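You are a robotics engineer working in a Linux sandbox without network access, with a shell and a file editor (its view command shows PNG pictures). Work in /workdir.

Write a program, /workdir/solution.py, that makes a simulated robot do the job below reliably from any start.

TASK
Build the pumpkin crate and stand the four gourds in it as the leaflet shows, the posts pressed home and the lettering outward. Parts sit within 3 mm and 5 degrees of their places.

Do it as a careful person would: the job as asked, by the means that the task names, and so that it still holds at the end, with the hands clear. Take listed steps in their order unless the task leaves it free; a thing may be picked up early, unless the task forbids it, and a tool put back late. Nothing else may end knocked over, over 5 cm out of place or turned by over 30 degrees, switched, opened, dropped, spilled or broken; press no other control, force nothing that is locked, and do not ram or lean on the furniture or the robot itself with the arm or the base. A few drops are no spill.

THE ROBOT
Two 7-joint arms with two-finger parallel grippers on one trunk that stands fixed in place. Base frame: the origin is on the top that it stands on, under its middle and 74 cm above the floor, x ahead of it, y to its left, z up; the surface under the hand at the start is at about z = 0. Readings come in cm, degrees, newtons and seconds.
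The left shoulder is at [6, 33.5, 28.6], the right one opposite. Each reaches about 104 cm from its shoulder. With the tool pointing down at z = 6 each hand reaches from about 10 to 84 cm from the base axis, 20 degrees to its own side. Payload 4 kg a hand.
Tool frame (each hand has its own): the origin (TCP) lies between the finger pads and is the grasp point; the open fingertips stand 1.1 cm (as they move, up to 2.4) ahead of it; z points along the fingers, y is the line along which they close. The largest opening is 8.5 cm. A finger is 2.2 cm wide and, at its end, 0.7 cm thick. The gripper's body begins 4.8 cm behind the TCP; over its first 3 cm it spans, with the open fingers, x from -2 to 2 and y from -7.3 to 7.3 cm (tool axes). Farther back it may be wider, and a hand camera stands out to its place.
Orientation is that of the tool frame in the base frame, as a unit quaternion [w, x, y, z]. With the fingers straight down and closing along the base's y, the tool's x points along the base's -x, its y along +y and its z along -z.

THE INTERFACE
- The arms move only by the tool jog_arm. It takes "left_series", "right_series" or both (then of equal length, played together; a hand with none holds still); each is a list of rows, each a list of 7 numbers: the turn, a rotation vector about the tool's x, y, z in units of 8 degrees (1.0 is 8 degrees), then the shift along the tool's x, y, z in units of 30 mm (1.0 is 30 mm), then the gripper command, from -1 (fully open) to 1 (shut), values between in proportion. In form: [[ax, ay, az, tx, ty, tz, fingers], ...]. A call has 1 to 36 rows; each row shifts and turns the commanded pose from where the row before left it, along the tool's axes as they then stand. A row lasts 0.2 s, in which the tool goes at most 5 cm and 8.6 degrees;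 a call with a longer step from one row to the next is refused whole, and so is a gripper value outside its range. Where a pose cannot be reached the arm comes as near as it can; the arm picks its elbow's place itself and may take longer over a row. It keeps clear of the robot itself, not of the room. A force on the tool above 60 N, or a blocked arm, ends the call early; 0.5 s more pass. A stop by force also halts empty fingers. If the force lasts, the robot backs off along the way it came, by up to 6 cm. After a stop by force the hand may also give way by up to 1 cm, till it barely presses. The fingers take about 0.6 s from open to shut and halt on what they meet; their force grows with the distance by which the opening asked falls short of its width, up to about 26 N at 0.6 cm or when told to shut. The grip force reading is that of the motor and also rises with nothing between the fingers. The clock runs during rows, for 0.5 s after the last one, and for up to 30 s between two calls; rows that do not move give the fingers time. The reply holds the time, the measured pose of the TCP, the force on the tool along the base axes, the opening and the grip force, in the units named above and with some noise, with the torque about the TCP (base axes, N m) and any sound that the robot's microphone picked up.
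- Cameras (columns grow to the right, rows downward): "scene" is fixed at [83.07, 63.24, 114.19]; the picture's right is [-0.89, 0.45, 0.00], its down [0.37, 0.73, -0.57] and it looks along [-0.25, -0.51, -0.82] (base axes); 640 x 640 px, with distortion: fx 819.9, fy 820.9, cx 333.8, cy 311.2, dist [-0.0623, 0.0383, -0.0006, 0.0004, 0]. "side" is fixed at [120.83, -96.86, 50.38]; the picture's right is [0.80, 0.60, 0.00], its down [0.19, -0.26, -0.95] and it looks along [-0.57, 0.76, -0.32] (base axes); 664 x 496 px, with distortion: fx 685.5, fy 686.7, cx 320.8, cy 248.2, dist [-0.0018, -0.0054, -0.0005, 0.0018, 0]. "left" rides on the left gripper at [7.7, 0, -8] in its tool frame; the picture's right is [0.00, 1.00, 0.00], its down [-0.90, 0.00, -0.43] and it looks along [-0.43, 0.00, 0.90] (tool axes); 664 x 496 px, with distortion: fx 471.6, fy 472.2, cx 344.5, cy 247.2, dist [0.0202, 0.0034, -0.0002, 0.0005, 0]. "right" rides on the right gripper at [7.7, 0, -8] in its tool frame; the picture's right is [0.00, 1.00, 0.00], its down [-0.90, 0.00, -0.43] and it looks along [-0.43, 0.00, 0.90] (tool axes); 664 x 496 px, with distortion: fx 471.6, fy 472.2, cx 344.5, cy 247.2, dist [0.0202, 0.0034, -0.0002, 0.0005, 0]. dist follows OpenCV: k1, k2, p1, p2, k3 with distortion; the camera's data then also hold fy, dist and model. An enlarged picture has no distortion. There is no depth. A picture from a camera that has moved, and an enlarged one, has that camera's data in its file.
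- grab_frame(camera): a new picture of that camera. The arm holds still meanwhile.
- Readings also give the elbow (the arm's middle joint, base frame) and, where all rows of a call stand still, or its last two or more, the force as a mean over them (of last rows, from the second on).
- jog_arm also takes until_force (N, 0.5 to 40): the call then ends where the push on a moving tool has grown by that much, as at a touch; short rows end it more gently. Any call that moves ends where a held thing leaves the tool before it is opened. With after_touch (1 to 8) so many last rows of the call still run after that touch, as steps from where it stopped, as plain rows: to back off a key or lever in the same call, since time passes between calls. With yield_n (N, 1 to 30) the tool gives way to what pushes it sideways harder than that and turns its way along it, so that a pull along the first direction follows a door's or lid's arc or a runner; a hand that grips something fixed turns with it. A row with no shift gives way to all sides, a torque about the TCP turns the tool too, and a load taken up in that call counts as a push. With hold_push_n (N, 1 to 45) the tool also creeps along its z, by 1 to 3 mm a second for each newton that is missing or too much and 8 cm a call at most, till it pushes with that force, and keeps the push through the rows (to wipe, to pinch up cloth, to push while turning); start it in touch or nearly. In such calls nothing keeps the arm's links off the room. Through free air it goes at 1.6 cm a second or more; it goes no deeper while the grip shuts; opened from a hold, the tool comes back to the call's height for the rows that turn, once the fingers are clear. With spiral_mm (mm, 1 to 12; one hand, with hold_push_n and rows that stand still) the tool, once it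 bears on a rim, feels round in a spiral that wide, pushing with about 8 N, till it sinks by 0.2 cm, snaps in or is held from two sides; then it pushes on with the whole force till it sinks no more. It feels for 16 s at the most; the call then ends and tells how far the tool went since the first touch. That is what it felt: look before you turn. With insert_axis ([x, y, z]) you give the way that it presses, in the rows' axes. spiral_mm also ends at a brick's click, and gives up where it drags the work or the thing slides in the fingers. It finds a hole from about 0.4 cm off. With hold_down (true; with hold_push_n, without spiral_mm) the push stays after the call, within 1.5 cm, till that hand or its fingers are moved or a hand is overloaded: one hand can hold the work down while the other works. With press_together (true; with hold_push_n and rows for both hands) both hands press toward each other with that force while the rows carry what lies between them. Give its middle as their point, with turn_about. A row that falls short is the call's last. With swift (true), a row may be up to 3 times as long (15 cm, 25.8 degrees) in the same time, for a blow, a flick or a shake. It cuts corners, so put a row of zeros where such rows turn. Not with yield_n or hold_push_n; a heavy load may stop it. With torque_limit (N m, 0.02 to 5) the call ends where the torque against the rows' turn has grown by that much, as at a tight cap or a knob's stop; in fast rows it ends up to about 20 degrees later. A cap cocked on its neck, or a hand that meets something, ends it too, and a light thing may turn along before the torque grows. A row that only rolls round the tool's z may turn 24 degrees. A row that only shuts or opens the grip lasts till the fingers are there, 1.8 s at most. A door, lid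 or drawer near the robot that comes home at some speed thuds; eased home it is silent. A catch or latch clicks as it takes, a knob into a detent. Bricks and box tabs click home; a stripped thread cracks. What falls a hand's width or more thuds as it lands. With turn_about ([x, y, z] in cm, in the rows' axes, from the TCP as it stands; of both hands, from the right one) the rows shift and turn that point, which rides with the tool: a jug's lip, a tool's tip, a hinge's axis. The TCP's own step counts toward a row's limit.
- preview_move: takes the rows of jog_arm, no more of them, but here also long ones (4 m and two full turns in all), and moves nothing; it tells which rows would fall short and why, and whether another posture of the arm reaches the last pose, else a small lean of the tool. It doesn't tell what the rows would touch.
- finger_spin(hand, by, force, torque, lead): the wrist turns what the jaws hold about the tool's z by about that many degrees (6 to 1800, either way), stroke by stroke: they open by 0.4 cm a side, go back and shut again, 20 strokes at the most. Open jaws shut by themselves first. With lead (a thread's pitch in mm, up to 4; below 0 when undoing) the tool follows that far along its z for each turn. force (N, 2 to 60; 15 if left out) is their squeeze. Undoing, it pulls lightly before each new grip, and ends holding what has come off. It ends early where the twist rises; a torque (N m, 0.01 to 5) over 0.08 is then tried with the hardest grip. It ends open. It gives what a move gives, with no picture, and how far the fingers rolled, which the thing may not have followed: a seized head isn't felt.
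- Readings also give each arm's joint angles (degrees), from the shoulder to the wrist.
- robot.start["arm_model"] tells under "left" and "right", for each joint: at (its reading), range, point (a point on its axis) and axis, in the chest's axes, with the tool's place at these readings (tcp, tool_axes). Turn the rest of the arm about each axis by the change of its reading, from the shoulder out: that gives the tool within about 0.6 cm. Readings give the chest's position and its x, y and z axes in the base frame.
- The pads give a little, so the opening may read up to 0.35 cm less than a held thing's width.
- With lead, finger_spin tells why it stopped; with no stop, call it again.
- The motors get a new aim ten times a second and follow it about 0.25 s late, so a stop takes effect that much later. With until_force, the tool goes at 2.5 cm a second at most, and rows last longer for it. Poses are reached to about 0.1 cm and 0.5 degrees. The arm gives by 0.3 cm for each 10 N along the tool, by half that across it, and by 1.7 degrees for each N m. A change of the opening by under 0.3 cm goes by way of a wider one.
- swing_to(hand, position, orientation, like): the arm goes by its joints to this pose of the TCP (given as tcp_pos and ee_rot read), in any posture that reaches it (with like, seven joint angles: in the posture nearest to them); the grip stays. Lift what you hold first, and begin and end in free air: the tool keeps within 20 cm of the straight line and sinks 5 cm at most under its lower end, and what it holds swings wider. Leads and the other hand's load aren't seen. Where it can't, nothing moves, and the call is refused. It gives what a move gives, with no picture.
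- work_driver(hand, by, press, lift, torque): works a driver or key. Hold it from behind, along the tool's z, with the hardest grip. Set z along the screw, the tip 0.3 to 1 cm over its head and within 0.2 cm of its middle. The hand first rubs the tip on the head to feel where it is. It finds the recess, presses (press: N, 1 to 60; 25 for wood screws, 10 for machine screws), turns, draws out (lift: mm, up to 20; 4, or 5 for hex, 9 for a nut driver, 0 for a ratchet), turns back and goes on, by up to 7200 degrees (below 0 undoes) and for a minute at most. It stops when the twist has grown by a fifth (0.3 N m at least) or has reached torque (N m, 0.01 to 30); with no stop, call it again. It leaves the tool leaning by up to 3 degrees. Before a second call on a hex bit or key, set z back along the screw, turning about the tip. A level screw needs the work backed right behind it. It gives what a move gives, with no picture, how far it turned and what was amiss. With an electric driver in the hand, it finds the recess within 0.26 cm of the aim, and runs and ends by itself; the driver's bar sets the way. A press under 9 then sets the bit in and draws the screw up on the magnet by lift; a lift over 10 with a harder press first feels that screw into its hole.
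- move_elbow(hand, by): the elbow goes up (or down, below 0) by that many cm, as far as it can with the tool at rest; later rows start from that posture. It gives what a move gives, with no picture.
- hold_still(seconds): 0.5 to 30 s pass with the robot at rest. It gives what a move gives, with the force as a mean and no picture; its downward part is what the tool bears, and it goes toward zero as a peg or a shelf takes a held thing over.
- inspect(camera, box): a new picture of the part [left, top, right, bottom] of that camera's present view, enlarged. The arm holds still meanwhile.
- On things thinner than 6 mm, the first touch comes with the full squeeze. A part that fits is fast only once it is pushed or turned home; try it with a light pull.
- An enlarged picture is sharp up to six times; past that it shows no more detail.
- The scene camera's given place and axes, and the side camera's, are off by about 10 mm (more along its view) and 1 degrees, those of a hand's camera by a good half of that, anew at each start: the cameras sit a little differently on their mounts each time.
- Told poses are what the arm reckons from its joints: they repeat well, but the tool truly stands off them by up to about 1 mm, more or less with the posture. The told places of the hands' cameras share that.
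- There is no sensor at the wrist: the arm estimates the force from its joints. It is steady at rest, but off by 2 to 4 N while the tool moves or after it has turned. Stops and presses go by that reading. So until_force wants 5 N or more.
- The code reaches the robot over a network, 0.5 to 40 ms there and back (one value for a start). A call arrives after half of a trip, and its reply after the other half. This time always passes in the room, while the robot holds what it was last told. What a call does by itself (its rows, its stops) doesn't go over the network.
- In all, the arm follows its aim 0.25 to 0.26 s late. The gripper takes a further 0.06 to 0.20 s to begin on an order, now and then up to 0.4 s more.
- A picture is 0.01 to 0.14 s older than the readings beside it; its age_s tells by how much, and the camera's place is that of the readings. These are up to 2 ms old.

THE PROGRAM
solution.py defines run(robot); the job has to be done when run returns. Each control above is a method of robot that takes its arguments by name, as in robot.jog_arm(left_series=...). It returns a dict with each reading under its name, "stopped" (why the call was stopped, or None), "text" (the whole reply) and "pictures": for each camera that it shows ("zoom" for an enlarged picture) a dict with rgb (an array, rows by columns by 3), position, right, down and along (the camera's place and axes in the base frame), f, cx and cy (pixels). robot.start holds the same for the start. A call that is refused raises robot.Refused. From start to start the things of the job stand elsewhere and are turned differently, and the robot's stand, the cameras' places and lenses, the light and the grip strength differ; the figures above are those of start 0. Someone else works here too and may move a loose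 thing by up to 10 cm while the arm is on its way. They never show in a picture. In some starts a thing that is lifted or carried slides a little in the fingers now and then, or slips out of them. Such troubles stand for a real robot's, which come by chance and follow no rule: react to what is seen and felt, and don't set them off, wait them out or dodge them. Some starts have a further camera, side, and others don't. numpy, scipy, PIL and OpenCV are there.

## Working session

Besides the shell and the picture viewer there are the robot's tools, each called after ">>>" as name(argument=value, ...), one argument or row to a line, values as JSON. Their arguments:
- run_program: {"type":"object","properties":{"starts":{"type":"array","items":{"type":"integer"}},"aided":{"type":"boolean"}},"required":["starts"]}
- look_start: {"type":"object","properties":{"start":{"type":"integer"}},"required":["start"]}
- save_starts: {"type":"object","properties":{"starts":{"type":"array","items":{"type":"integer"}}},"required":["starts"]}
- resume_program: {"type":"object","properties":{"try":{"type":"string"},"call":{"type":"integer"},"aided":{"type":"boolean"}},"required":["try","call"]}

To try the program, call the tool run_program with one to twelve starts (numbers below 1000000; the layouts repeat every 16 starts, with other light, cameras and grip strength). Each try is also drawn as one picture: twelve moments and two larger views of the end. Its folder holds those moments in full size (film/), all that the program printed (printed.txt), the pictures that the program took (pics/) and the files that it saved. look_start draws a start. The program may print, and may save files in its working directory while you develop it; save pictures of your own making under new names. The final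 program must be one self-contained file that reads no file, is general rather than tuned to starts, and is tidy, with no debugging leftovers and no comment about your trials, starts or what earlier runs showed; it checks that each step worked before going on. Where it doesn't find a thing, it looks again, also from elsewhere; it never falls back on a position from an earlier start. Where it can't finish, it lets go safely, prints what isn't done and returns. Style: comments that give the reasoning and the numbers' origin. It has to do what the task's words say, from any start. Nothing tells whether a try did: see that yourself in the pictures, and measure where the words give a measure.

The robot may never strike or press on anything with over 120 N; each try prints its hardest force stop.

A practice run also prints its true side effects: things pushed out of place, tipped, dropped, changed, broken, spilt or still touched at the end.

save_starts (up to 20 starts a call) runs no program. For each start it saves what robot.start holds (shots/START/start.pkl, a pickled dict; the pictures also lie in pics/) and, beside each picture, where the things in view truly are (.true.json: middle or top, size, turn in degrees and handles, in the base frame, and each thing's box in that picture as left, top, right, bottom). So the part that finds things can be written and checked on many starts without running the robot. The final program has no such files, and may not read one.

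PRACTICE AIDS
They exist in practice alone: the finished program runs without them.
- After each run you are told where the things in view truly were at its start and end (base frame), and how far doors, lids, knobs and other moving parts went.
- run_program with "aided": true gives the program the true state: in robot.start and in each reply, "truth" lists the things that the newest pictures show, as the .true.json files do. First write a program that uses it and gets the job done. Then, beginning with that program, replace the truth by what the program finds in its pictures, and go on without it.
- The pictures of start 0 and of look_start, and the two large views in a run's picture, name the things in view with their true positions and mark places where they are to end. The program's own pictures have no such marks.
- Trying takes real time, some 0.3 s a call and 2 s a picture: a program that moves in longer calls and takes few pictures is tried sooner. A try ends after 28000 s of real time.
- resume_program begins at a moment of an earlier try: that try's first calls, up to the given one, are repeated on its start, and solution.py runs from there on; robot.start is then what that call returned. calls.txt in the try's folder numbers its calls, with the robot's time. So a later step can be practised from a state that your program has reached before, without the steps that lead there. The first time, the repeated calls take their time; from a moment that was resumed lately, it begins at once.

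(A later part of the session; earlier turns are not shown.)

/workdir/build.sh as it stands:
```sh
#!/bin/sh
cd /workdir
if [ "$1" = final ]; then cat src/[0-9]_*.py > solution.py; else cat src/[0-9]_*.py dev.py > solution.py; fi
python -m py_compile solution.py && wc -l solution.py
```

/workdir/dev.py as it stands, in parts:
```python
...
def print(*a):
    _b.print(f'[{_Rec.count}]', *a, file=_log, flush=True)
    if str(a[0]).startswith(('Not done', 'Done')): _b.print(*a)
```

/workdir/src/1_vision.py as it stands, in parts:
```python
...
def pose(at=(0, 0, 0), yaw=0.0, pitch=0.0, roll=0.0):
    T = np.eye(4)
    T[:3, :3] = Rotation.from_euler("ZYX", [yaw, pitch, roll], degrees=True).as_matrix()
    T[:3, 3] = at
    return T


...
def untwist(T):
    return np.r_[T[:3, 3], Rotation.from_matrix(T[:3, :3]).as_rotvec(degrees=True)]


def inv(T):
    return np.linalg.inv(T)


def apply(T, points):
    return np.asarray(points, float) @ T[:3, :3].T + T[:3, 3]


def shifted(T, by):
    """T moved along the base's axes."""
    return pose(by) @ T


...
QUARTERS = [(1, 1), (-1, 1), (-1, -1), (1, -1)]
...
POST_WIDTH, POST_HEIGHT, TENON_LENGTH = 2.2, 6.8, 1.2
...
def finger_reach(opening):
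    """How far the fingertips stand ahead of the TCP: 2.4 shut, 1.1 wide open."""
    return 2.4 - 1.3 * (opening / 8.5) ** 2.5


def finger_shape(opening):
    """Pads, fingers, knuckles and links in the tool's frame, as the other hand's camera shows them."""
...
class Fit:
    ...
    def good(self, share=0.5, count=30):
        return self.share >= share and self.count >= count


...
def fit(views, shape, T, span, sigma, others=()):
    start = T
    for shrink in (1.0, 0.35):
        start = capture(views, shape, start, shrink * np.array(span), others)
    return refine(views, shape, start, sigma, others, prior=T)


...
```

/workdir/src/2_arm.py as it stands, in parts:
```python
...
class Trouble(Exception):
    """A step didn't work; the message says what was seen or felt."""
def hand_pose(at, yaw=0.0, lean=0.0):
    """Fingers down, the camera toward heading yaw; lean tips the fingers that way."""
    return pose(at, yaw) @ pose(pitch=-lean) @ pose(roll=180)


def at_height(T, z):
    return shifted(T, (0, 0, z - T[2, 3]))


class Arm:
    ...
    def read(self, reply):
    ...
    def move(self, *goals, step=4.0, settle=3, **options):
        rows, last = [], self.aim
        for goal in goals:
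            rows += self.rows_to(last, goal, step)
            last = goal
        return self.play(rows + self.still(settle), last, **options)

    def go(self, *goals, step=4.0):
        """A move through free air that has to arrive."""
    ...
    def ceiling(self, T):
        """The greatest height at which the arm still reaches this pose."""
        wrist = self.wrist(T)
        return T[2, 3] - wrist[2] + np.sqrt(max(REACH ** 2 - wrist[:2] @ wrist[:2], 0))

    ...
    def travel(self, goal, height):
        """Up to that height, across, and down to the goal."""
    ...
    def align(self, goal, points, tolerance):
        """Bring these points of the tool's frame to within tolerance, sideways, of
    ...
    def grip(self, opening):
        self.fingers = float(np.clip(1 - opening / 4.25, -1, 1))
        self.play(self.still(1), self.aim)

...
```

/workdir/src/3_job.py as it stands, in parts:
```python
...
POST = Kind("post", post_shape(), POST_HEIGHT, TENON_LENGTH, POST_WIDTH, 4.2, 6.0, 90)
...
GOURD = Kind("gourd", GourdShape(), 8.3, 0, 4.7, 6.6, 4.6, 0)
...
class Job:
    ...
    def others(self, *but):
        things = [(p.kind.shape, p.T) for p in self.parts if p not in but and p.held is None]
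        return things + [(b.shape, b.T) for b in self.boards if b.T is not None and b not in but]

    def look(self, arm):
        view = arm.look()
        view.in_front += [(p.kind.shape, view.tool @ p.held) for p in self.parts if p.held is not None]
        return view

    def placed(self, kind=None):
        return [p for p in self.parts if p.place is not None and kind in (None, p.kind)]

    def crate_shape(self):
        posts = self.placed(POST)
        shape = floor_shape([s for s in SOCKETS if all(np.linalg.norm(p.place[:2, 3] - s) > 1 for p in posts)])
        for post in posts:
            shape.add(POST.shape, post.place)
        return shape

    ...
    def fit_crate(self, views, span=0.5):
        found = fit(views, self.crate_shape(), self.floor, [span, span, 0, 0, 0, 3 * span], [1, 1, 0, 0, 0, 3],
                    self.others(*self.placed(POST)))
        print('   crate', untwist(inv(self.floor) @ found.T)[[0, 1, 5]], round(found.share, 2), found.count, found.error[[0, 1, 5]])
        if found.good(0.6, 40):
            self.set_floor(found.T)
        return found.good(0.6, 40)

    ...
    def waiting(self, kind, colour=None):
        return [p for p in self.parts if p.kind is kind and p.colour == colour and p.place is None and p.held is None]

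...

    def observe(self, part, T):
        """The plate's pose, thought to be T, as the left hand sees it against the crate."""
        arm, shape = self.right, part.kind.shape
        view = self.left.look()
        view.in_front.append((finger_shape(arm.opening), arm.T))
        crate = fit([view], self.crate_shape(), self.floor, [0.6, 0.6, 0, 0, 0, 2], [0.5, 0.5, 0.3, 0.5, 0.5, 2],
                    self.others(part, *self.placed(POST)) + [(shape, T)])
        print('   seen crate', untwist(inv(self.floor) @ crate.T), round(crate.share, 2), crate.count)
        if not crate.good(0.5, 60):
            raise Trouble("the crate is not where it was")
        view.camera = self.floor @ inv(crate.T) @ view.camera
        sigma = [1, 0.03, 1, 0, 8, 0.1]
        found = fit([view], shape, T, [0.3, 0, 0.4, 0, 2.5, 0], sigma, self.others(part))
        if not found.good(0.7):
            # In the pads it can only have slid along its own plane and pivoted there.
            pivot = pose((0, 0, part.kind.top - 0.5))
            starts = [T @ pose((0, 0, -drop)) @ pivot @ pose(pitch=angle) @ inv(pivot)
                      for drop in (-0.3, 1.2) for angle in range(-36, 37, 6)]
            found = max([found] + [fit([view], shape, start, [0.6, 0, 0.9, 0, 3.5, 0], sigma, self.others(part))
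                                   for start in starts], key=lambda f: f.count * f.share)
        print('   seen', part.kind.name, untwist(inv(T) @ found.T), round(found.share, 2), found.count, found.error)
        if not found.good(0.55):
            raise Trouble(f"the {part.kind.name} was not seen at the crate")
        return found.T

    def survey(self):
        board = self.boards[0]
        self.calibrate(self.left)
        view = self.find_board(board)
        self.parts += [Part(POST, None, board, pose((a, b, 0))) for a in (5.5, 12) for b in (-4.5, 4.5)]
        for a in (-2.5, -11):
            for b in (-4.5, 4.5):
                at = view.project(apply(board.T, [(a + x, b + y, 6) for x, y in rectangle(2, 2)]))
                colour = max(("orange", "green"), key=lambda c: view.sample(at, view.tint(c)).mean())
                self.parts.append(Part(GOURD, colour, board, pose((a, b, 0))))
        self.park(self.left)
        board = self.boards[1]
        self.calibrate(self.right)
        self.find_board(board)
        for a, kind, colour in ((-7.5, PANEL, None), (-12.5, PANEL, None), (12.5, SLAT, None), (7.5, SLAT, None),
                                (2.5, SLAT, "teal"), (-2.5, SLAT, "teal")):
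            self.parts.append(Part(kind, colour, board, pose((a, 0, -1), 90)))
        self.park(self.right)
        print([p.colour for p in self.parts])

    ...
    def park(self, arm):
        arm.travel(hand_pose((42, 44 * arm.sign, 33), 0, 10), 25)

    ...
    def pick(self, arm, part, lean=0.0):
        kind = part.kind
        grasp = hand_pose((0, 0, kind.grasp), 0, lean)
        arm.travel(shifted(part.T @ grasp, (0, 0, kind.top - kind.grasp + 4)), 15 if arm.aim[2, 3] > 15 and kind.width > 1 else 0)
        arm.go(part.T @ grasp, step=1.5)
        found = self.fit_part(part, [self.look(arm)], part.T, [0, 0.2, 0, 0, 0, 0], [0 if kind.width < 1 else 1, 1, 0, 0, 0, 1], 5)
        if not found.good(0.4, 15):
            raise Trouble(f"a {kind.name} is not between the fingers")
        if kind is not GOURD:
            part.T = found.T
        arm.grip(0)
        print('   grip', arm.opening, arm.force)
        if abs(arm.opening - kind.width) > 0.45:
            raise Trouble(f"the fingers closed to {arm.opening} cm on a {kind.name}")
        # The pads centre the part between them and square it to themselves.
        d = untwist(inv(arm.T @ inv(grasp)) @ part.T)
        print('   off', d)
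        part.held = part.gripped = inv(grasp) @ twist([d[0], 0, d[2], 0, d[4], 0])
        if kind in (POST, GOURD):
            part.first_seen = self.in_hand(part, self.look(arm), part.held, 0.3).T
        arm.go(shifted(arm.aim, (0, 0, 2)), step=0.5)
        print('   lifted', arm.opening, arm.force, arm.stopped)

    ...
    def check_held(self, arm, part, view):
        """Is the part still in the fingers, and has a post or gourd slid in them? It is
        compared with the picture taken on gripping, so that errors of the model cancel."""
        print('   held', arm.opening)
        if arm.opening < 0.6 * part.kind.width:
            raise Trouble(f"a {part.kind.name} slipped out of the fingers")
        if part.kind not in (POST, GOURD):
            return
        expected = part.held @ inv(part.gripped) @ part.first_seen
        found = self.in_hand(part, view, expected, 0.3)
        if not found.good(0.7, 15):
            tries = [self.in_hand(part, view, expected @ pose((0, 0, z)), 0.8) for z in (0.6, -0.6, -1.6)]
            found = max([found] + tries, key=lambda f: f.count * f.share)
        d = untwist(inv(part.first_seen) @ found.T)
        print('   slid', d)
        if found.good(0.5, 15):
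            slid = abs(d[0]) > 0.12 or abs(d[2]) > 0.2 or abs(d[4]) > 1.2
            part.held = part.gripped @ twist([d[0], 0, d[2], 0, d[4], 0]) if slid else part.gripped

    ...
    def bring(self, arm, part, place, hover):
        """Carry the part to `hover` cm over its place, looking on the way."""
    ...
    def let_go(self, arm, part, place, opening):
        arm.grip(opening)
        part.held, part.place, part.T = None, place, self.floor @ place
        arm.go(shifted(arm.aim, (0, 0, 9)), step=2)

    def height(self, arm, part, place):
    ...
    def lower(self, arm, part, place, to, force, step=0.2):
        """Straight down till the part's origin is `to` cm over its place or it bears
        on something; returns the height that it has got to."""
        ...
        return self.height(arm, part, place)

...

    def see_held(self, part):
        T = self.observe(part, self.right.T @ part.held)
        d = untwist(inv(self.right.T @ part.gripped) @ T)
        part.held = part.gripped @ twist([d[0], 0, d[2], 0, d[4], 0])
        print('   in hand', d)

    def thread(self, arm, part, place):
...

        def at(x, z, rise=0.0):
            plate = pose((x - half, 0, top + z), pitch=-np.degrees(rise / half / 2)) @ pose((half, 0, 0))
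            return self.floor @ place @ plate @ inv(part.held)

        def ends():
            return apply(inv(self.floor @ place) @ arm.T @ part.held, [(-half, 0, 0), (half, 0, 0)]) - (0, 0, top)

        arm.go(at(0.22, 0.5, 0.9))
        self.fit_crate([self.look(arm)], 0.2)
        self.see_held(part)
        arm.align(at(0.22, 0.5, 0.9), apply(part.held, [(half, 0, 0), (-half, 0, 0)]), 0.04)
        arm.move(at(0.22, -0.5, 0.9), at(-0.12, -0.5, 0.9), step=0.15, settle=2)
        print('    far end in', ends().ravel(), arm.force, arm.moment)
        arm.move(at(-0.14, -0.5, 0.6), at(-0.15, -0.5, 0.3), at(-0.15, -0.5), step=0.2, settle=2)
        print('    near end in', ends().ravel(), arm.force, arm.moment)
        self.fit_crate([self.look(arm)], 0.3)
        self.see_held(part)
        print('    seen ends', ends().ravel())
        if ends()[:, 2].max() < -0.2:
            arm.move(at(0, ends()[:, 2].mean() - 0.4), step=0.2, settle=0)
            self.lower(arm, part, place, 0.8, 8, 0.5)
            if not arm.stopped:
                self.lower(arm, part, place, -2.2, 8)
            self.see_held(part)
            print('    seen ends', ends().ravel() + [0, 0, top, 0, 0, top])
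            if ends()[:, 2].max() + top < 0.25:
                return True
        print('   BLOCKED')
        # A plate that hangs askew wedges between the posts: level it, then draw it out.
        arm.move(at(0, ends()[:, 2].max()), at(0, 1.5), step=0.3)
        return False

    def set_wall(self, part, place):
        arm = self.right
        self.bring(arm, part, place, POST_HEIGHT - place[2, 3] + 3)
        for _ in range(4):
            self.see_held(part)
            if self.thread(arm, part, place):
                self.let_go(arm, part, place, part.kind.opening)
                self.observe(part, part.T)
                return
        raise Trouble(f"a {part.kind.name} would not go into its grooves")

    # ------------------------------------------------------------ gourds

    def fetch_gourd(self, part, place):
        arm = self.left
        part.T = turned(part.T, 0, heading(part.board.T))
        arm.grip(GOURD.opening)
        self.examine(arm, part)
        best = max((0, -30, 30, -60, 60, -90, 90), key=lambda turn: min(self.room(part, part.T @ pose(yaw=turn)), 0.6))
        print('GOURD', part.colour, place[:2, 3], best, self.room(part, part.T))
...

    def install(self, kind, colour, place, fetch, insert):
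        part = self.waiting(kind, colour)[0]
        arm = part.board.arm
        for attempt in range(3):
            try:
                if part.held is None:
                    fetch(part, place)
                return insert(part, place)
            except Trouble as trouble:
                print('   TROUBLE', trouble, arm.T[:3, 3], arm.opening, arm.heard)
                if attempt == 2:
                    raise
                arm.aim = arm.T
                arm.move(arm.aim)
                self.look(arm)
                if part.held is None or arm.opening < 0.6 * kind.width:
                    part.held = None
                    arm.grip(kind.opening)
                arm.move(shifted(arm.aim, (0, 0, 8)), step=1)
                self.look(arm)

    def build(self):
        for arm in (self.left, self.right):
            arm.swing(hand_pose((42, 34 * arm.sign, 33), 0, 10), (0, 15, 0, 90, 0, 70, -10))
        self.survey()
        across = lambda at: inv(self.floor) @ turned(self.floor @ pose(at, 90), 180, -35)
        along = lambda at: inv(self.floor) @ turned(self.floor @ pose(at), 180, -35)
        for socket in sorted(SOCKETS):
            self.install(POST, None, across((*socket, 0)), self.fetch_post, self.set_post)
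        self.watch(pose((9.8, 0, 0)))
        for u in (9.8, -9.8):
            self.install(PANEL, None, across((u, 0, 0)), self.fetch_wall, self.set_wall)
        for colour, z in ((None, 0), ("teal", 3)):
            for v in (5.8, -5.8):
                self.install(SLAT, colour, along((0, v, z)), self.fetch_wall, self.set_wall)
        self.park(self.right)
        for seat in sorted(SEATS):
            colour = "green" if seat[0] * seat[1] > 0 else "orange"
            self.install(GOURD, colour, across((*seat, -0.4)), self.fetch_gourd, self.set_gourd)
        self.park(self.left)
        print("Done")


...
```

View /workdir/v/t.png

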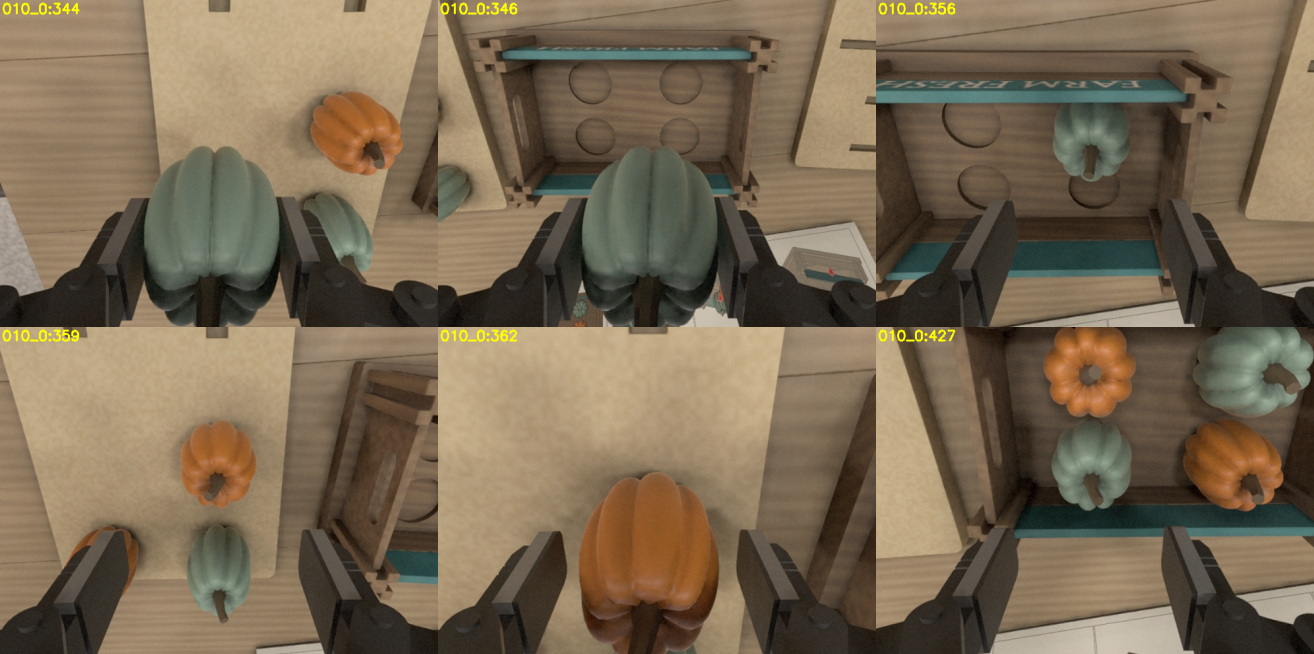

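```bash
cd /workdir; python - <<'E'
p='src/3_job.py';s=open(p).read()
a=s.index('    def observe(');b=s.index('    def survey(')
s=s[:a]+'''    def observe(self, part, T, drops, angles):
        """The plate's pose as the left hand sees it against the crate. It is thought to be
        at T, but may have slid along its own plane and pivoted by these amounts."""
        arm, shape = self.right, part.kind.shape
        view = self.left.look()
        view.in_front.append((finger_shape(arm.opening), arm.T))
        crate = fit([view], self.crate_shape(), self.floor, [0.6, 0.6, 0, 0, 0, 2], [0.5, 0.5, 0.3, 0.5, 0.5, 2],
                    self.others(part, *self.placed(POST)) + [(shape, T)])
        print('   seen crate', untwist(inv(self.floor) @ crate.T), round(crate.share, 2), crate.count)
        if not crate.good(0.5, 60):
            raise Trouble("the crate is not where it was")
        view.camera = self.floor @ inv(crate.T) @ view.camera
        # Between the posts its ends are hidden, but there it has no play either.
        play = 1.0 if part.place is None else 0.0
        sigma = [play, 0.03, 1, 0, 8, 0.1]
        found = fit([view], shape, T, [0.3 * play, 0, 0.3, 0, 2, 0], sigma, self.others(part))
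        if not found.good(0.8, 40):
            pivot = pose((0, 0, part.kind.top - 0.5))
            starts = [T @ pose((0, 0, -drop)) @ pivot @ pose(pitch=angle) @ inv(pivot) for drop in drops for angle in angles]
            found = max([found] + [fit([view], shape, start, [0.6 * play, 0, 0.8, 0, 3.5, 0], sigma, self.others(part))
                                   for start in starts], key=lambda f: f.count * f.share)
        print('   seen', part.kind.name, untwist(inv(T) @ found.T), round(found.share, 2), found.count)
        if not found.good(0.6, 35):
            raise Trouble(f"the {part.kind.name} was not seen at the crate")
        return found.T

'''+s[b:]
s=s.replace('''    def see_held(self, part):
        T = self.observe(part, self.right.T @ part.held)''','''    def see_held(self, part, angles):
        T = self.observe(part, self.right.T @ part.held, (-0.3, 1.2), angles)''')
a=s.index('        arm.go(at(0.22, 0.5, 0.9))');b=s.index('    # ------------------------------------------------------------ gourds')
s=s[:a]+'''        arm.go(at(0.22, 0.5, 0.9))
        self.fit_crate([self.look(arm)], 0.2)
        self.see_held(part, range(-12, 13, 6))
        arm.align(at(0.22, 0.5, 0.9), apply(part.held, [(half, 0, 0), (-half, 0, 0)]), 0.04)
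        arm.move(at(0.22, -0.5, 0.9), at(-0.08, -0.5, 0.9), step=0.15, settle=2)
        print('    far end in', ends().ravel(), arm.force, arm.moment)
        arm.move(at(-0.1, -0.5, 0.6), at(-0.1, -0.5, 0.3), at(-0.1, -0.5), step=0.2, settle=2)
        print('    near end in', ends().ravel(), arm.force, arm.moment)
        self.fit_crate([self.look(arm)], 0.3)
        self.see_held(part, (-6, 0, 6))
        print('    seen ends', ends().ravel())
        if ends()[:, 2].max() < -0.2:
            arm.move(at(0, ends()[:, 2].mean() - 0.4), step=0.2, settle=0)
            return True
        print('   BLOCKED')
        # A plate that hangs askew wedges between the posts: level it, then draw it out.
        arm.move(at(0, ends()[:, 2].max()), at(0, 1.5), step=0.3)
        return False

    def press(self, arm, T, force):
        """Press down at T with the shut fingertips."""
        tips = T @ hand_pose((0, 0, finger_reach(0)))
        arm.grip(0)
        arm.travel(shifted(tips, (0, 0, 1)), arm.aim[2, 3])
        arm.move(shifted(tips, (0, 0, -min(6, T[2, 3] - 3))), step=0.2, settle=0, until_force=force)
        arm.go(shifted(arm.aim, (0, 0, 10)), step=2)

    def set_wall(self, part, place):
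        arm, kind = self.right, part.kind
        self.bring(arm, part, place, POST_HEIGHT - place[2, 3] + 3)
        for _ in range(4):
            self.see_held(part, range(-36, 37, 6))
            if self.thread(arm, part, place):
                break
        else:
            raise Trouble(f"a {kind.name} would not go into its grooves")
        height = self.lower(arm, part, place, 0.8, 8, 0.5)
        if not arm.stopped:
            height = self.lower(arm, part, place, -1.0, 8)
        self.let_go(arm, part, place, kind.opening)
        half = kind.shape.boxes[0][1][0]
        for _ in range(3):
            T = self.observe(part, part.T, -np.arange(0, max(height, 0) + 1, 1.2), (0,))
            ends = apply(inv(part.T) @ T, [(-half, 0, 0), (half, 0, 0)])[:, 2]
            print('    seated', ends)
            if ends.max() < 0.22:
                return
            self.press(arm, part.T @ pose((0.4 * half * np.sign(ends[1] - ends[0]), 0, kind.top + ends.max())), 14)
        raise Trouble(f"a {kind.name} is stuck {ends.max():.1f} cm over its place")

'''+s[b:]
s=s.replace('''        arm.go(shifted(arm.aim, (0, 0, 9)), step=2)
''','''        arm.go(at_height(arm.aim, 17.5), step=2)
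''')
s=s.replace('''        if part.kind not in (POST, GOURD):
            return
        expected''','''        if part.kind is not POST:
            return
        expected''')
s=s.replace('''        if kind in (POST, GOURD):
            part.first_seen''','''        if kind is POST:
            part.first_seen''')
a=s.index('    def install(');b=s.index('    def build(')
s=s[:a]+'''    def search_views(self, arm, middle):
        arm.grip(8.5)
        views = []
        for dx, dy in QUARTERS:
            T = hand_pose((np.clip(middle[0], 40, 56) + 7 * dx - 3.6, middle[1] + 12 * dy, 27), 0, 25)
            arm.travel(at_height(T, np.clip(arm.ceiling(T), 18, 27)), 20)
            views.append(self.look(arm))
        return views

    def install(self, kind, colour, place, fetch, insert):
        part = self.waiting(kind, colour)[0]
        arm = part.board.arm
        try:
            fetch(part, place)
            return insert(part, place)
        except Trouble as trouble:
            print('   TROUBLE', trouble, arm.T[:3, 3], arm.opening, arm.heard)
            if part.held is not None and ("left the tool" in str(trouble) or arm.opening < 0.6 * kind.width):
                part.held = None
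                arm.grip(kind.opening)
                arm.move(shifted(arm.aim, (0, 0, 8)), step=1)
                if arm is self.right:
                    self.park(self.left)
                print('   SEARCH')
                self.search_views(arm, (arm.T[:3, 3] + part.T[:3, 3]) / 2)
            raise

'''+s[b:]
open(p,'w').write(s)
E
./build.sh
```

```text
1316 solution.py
```

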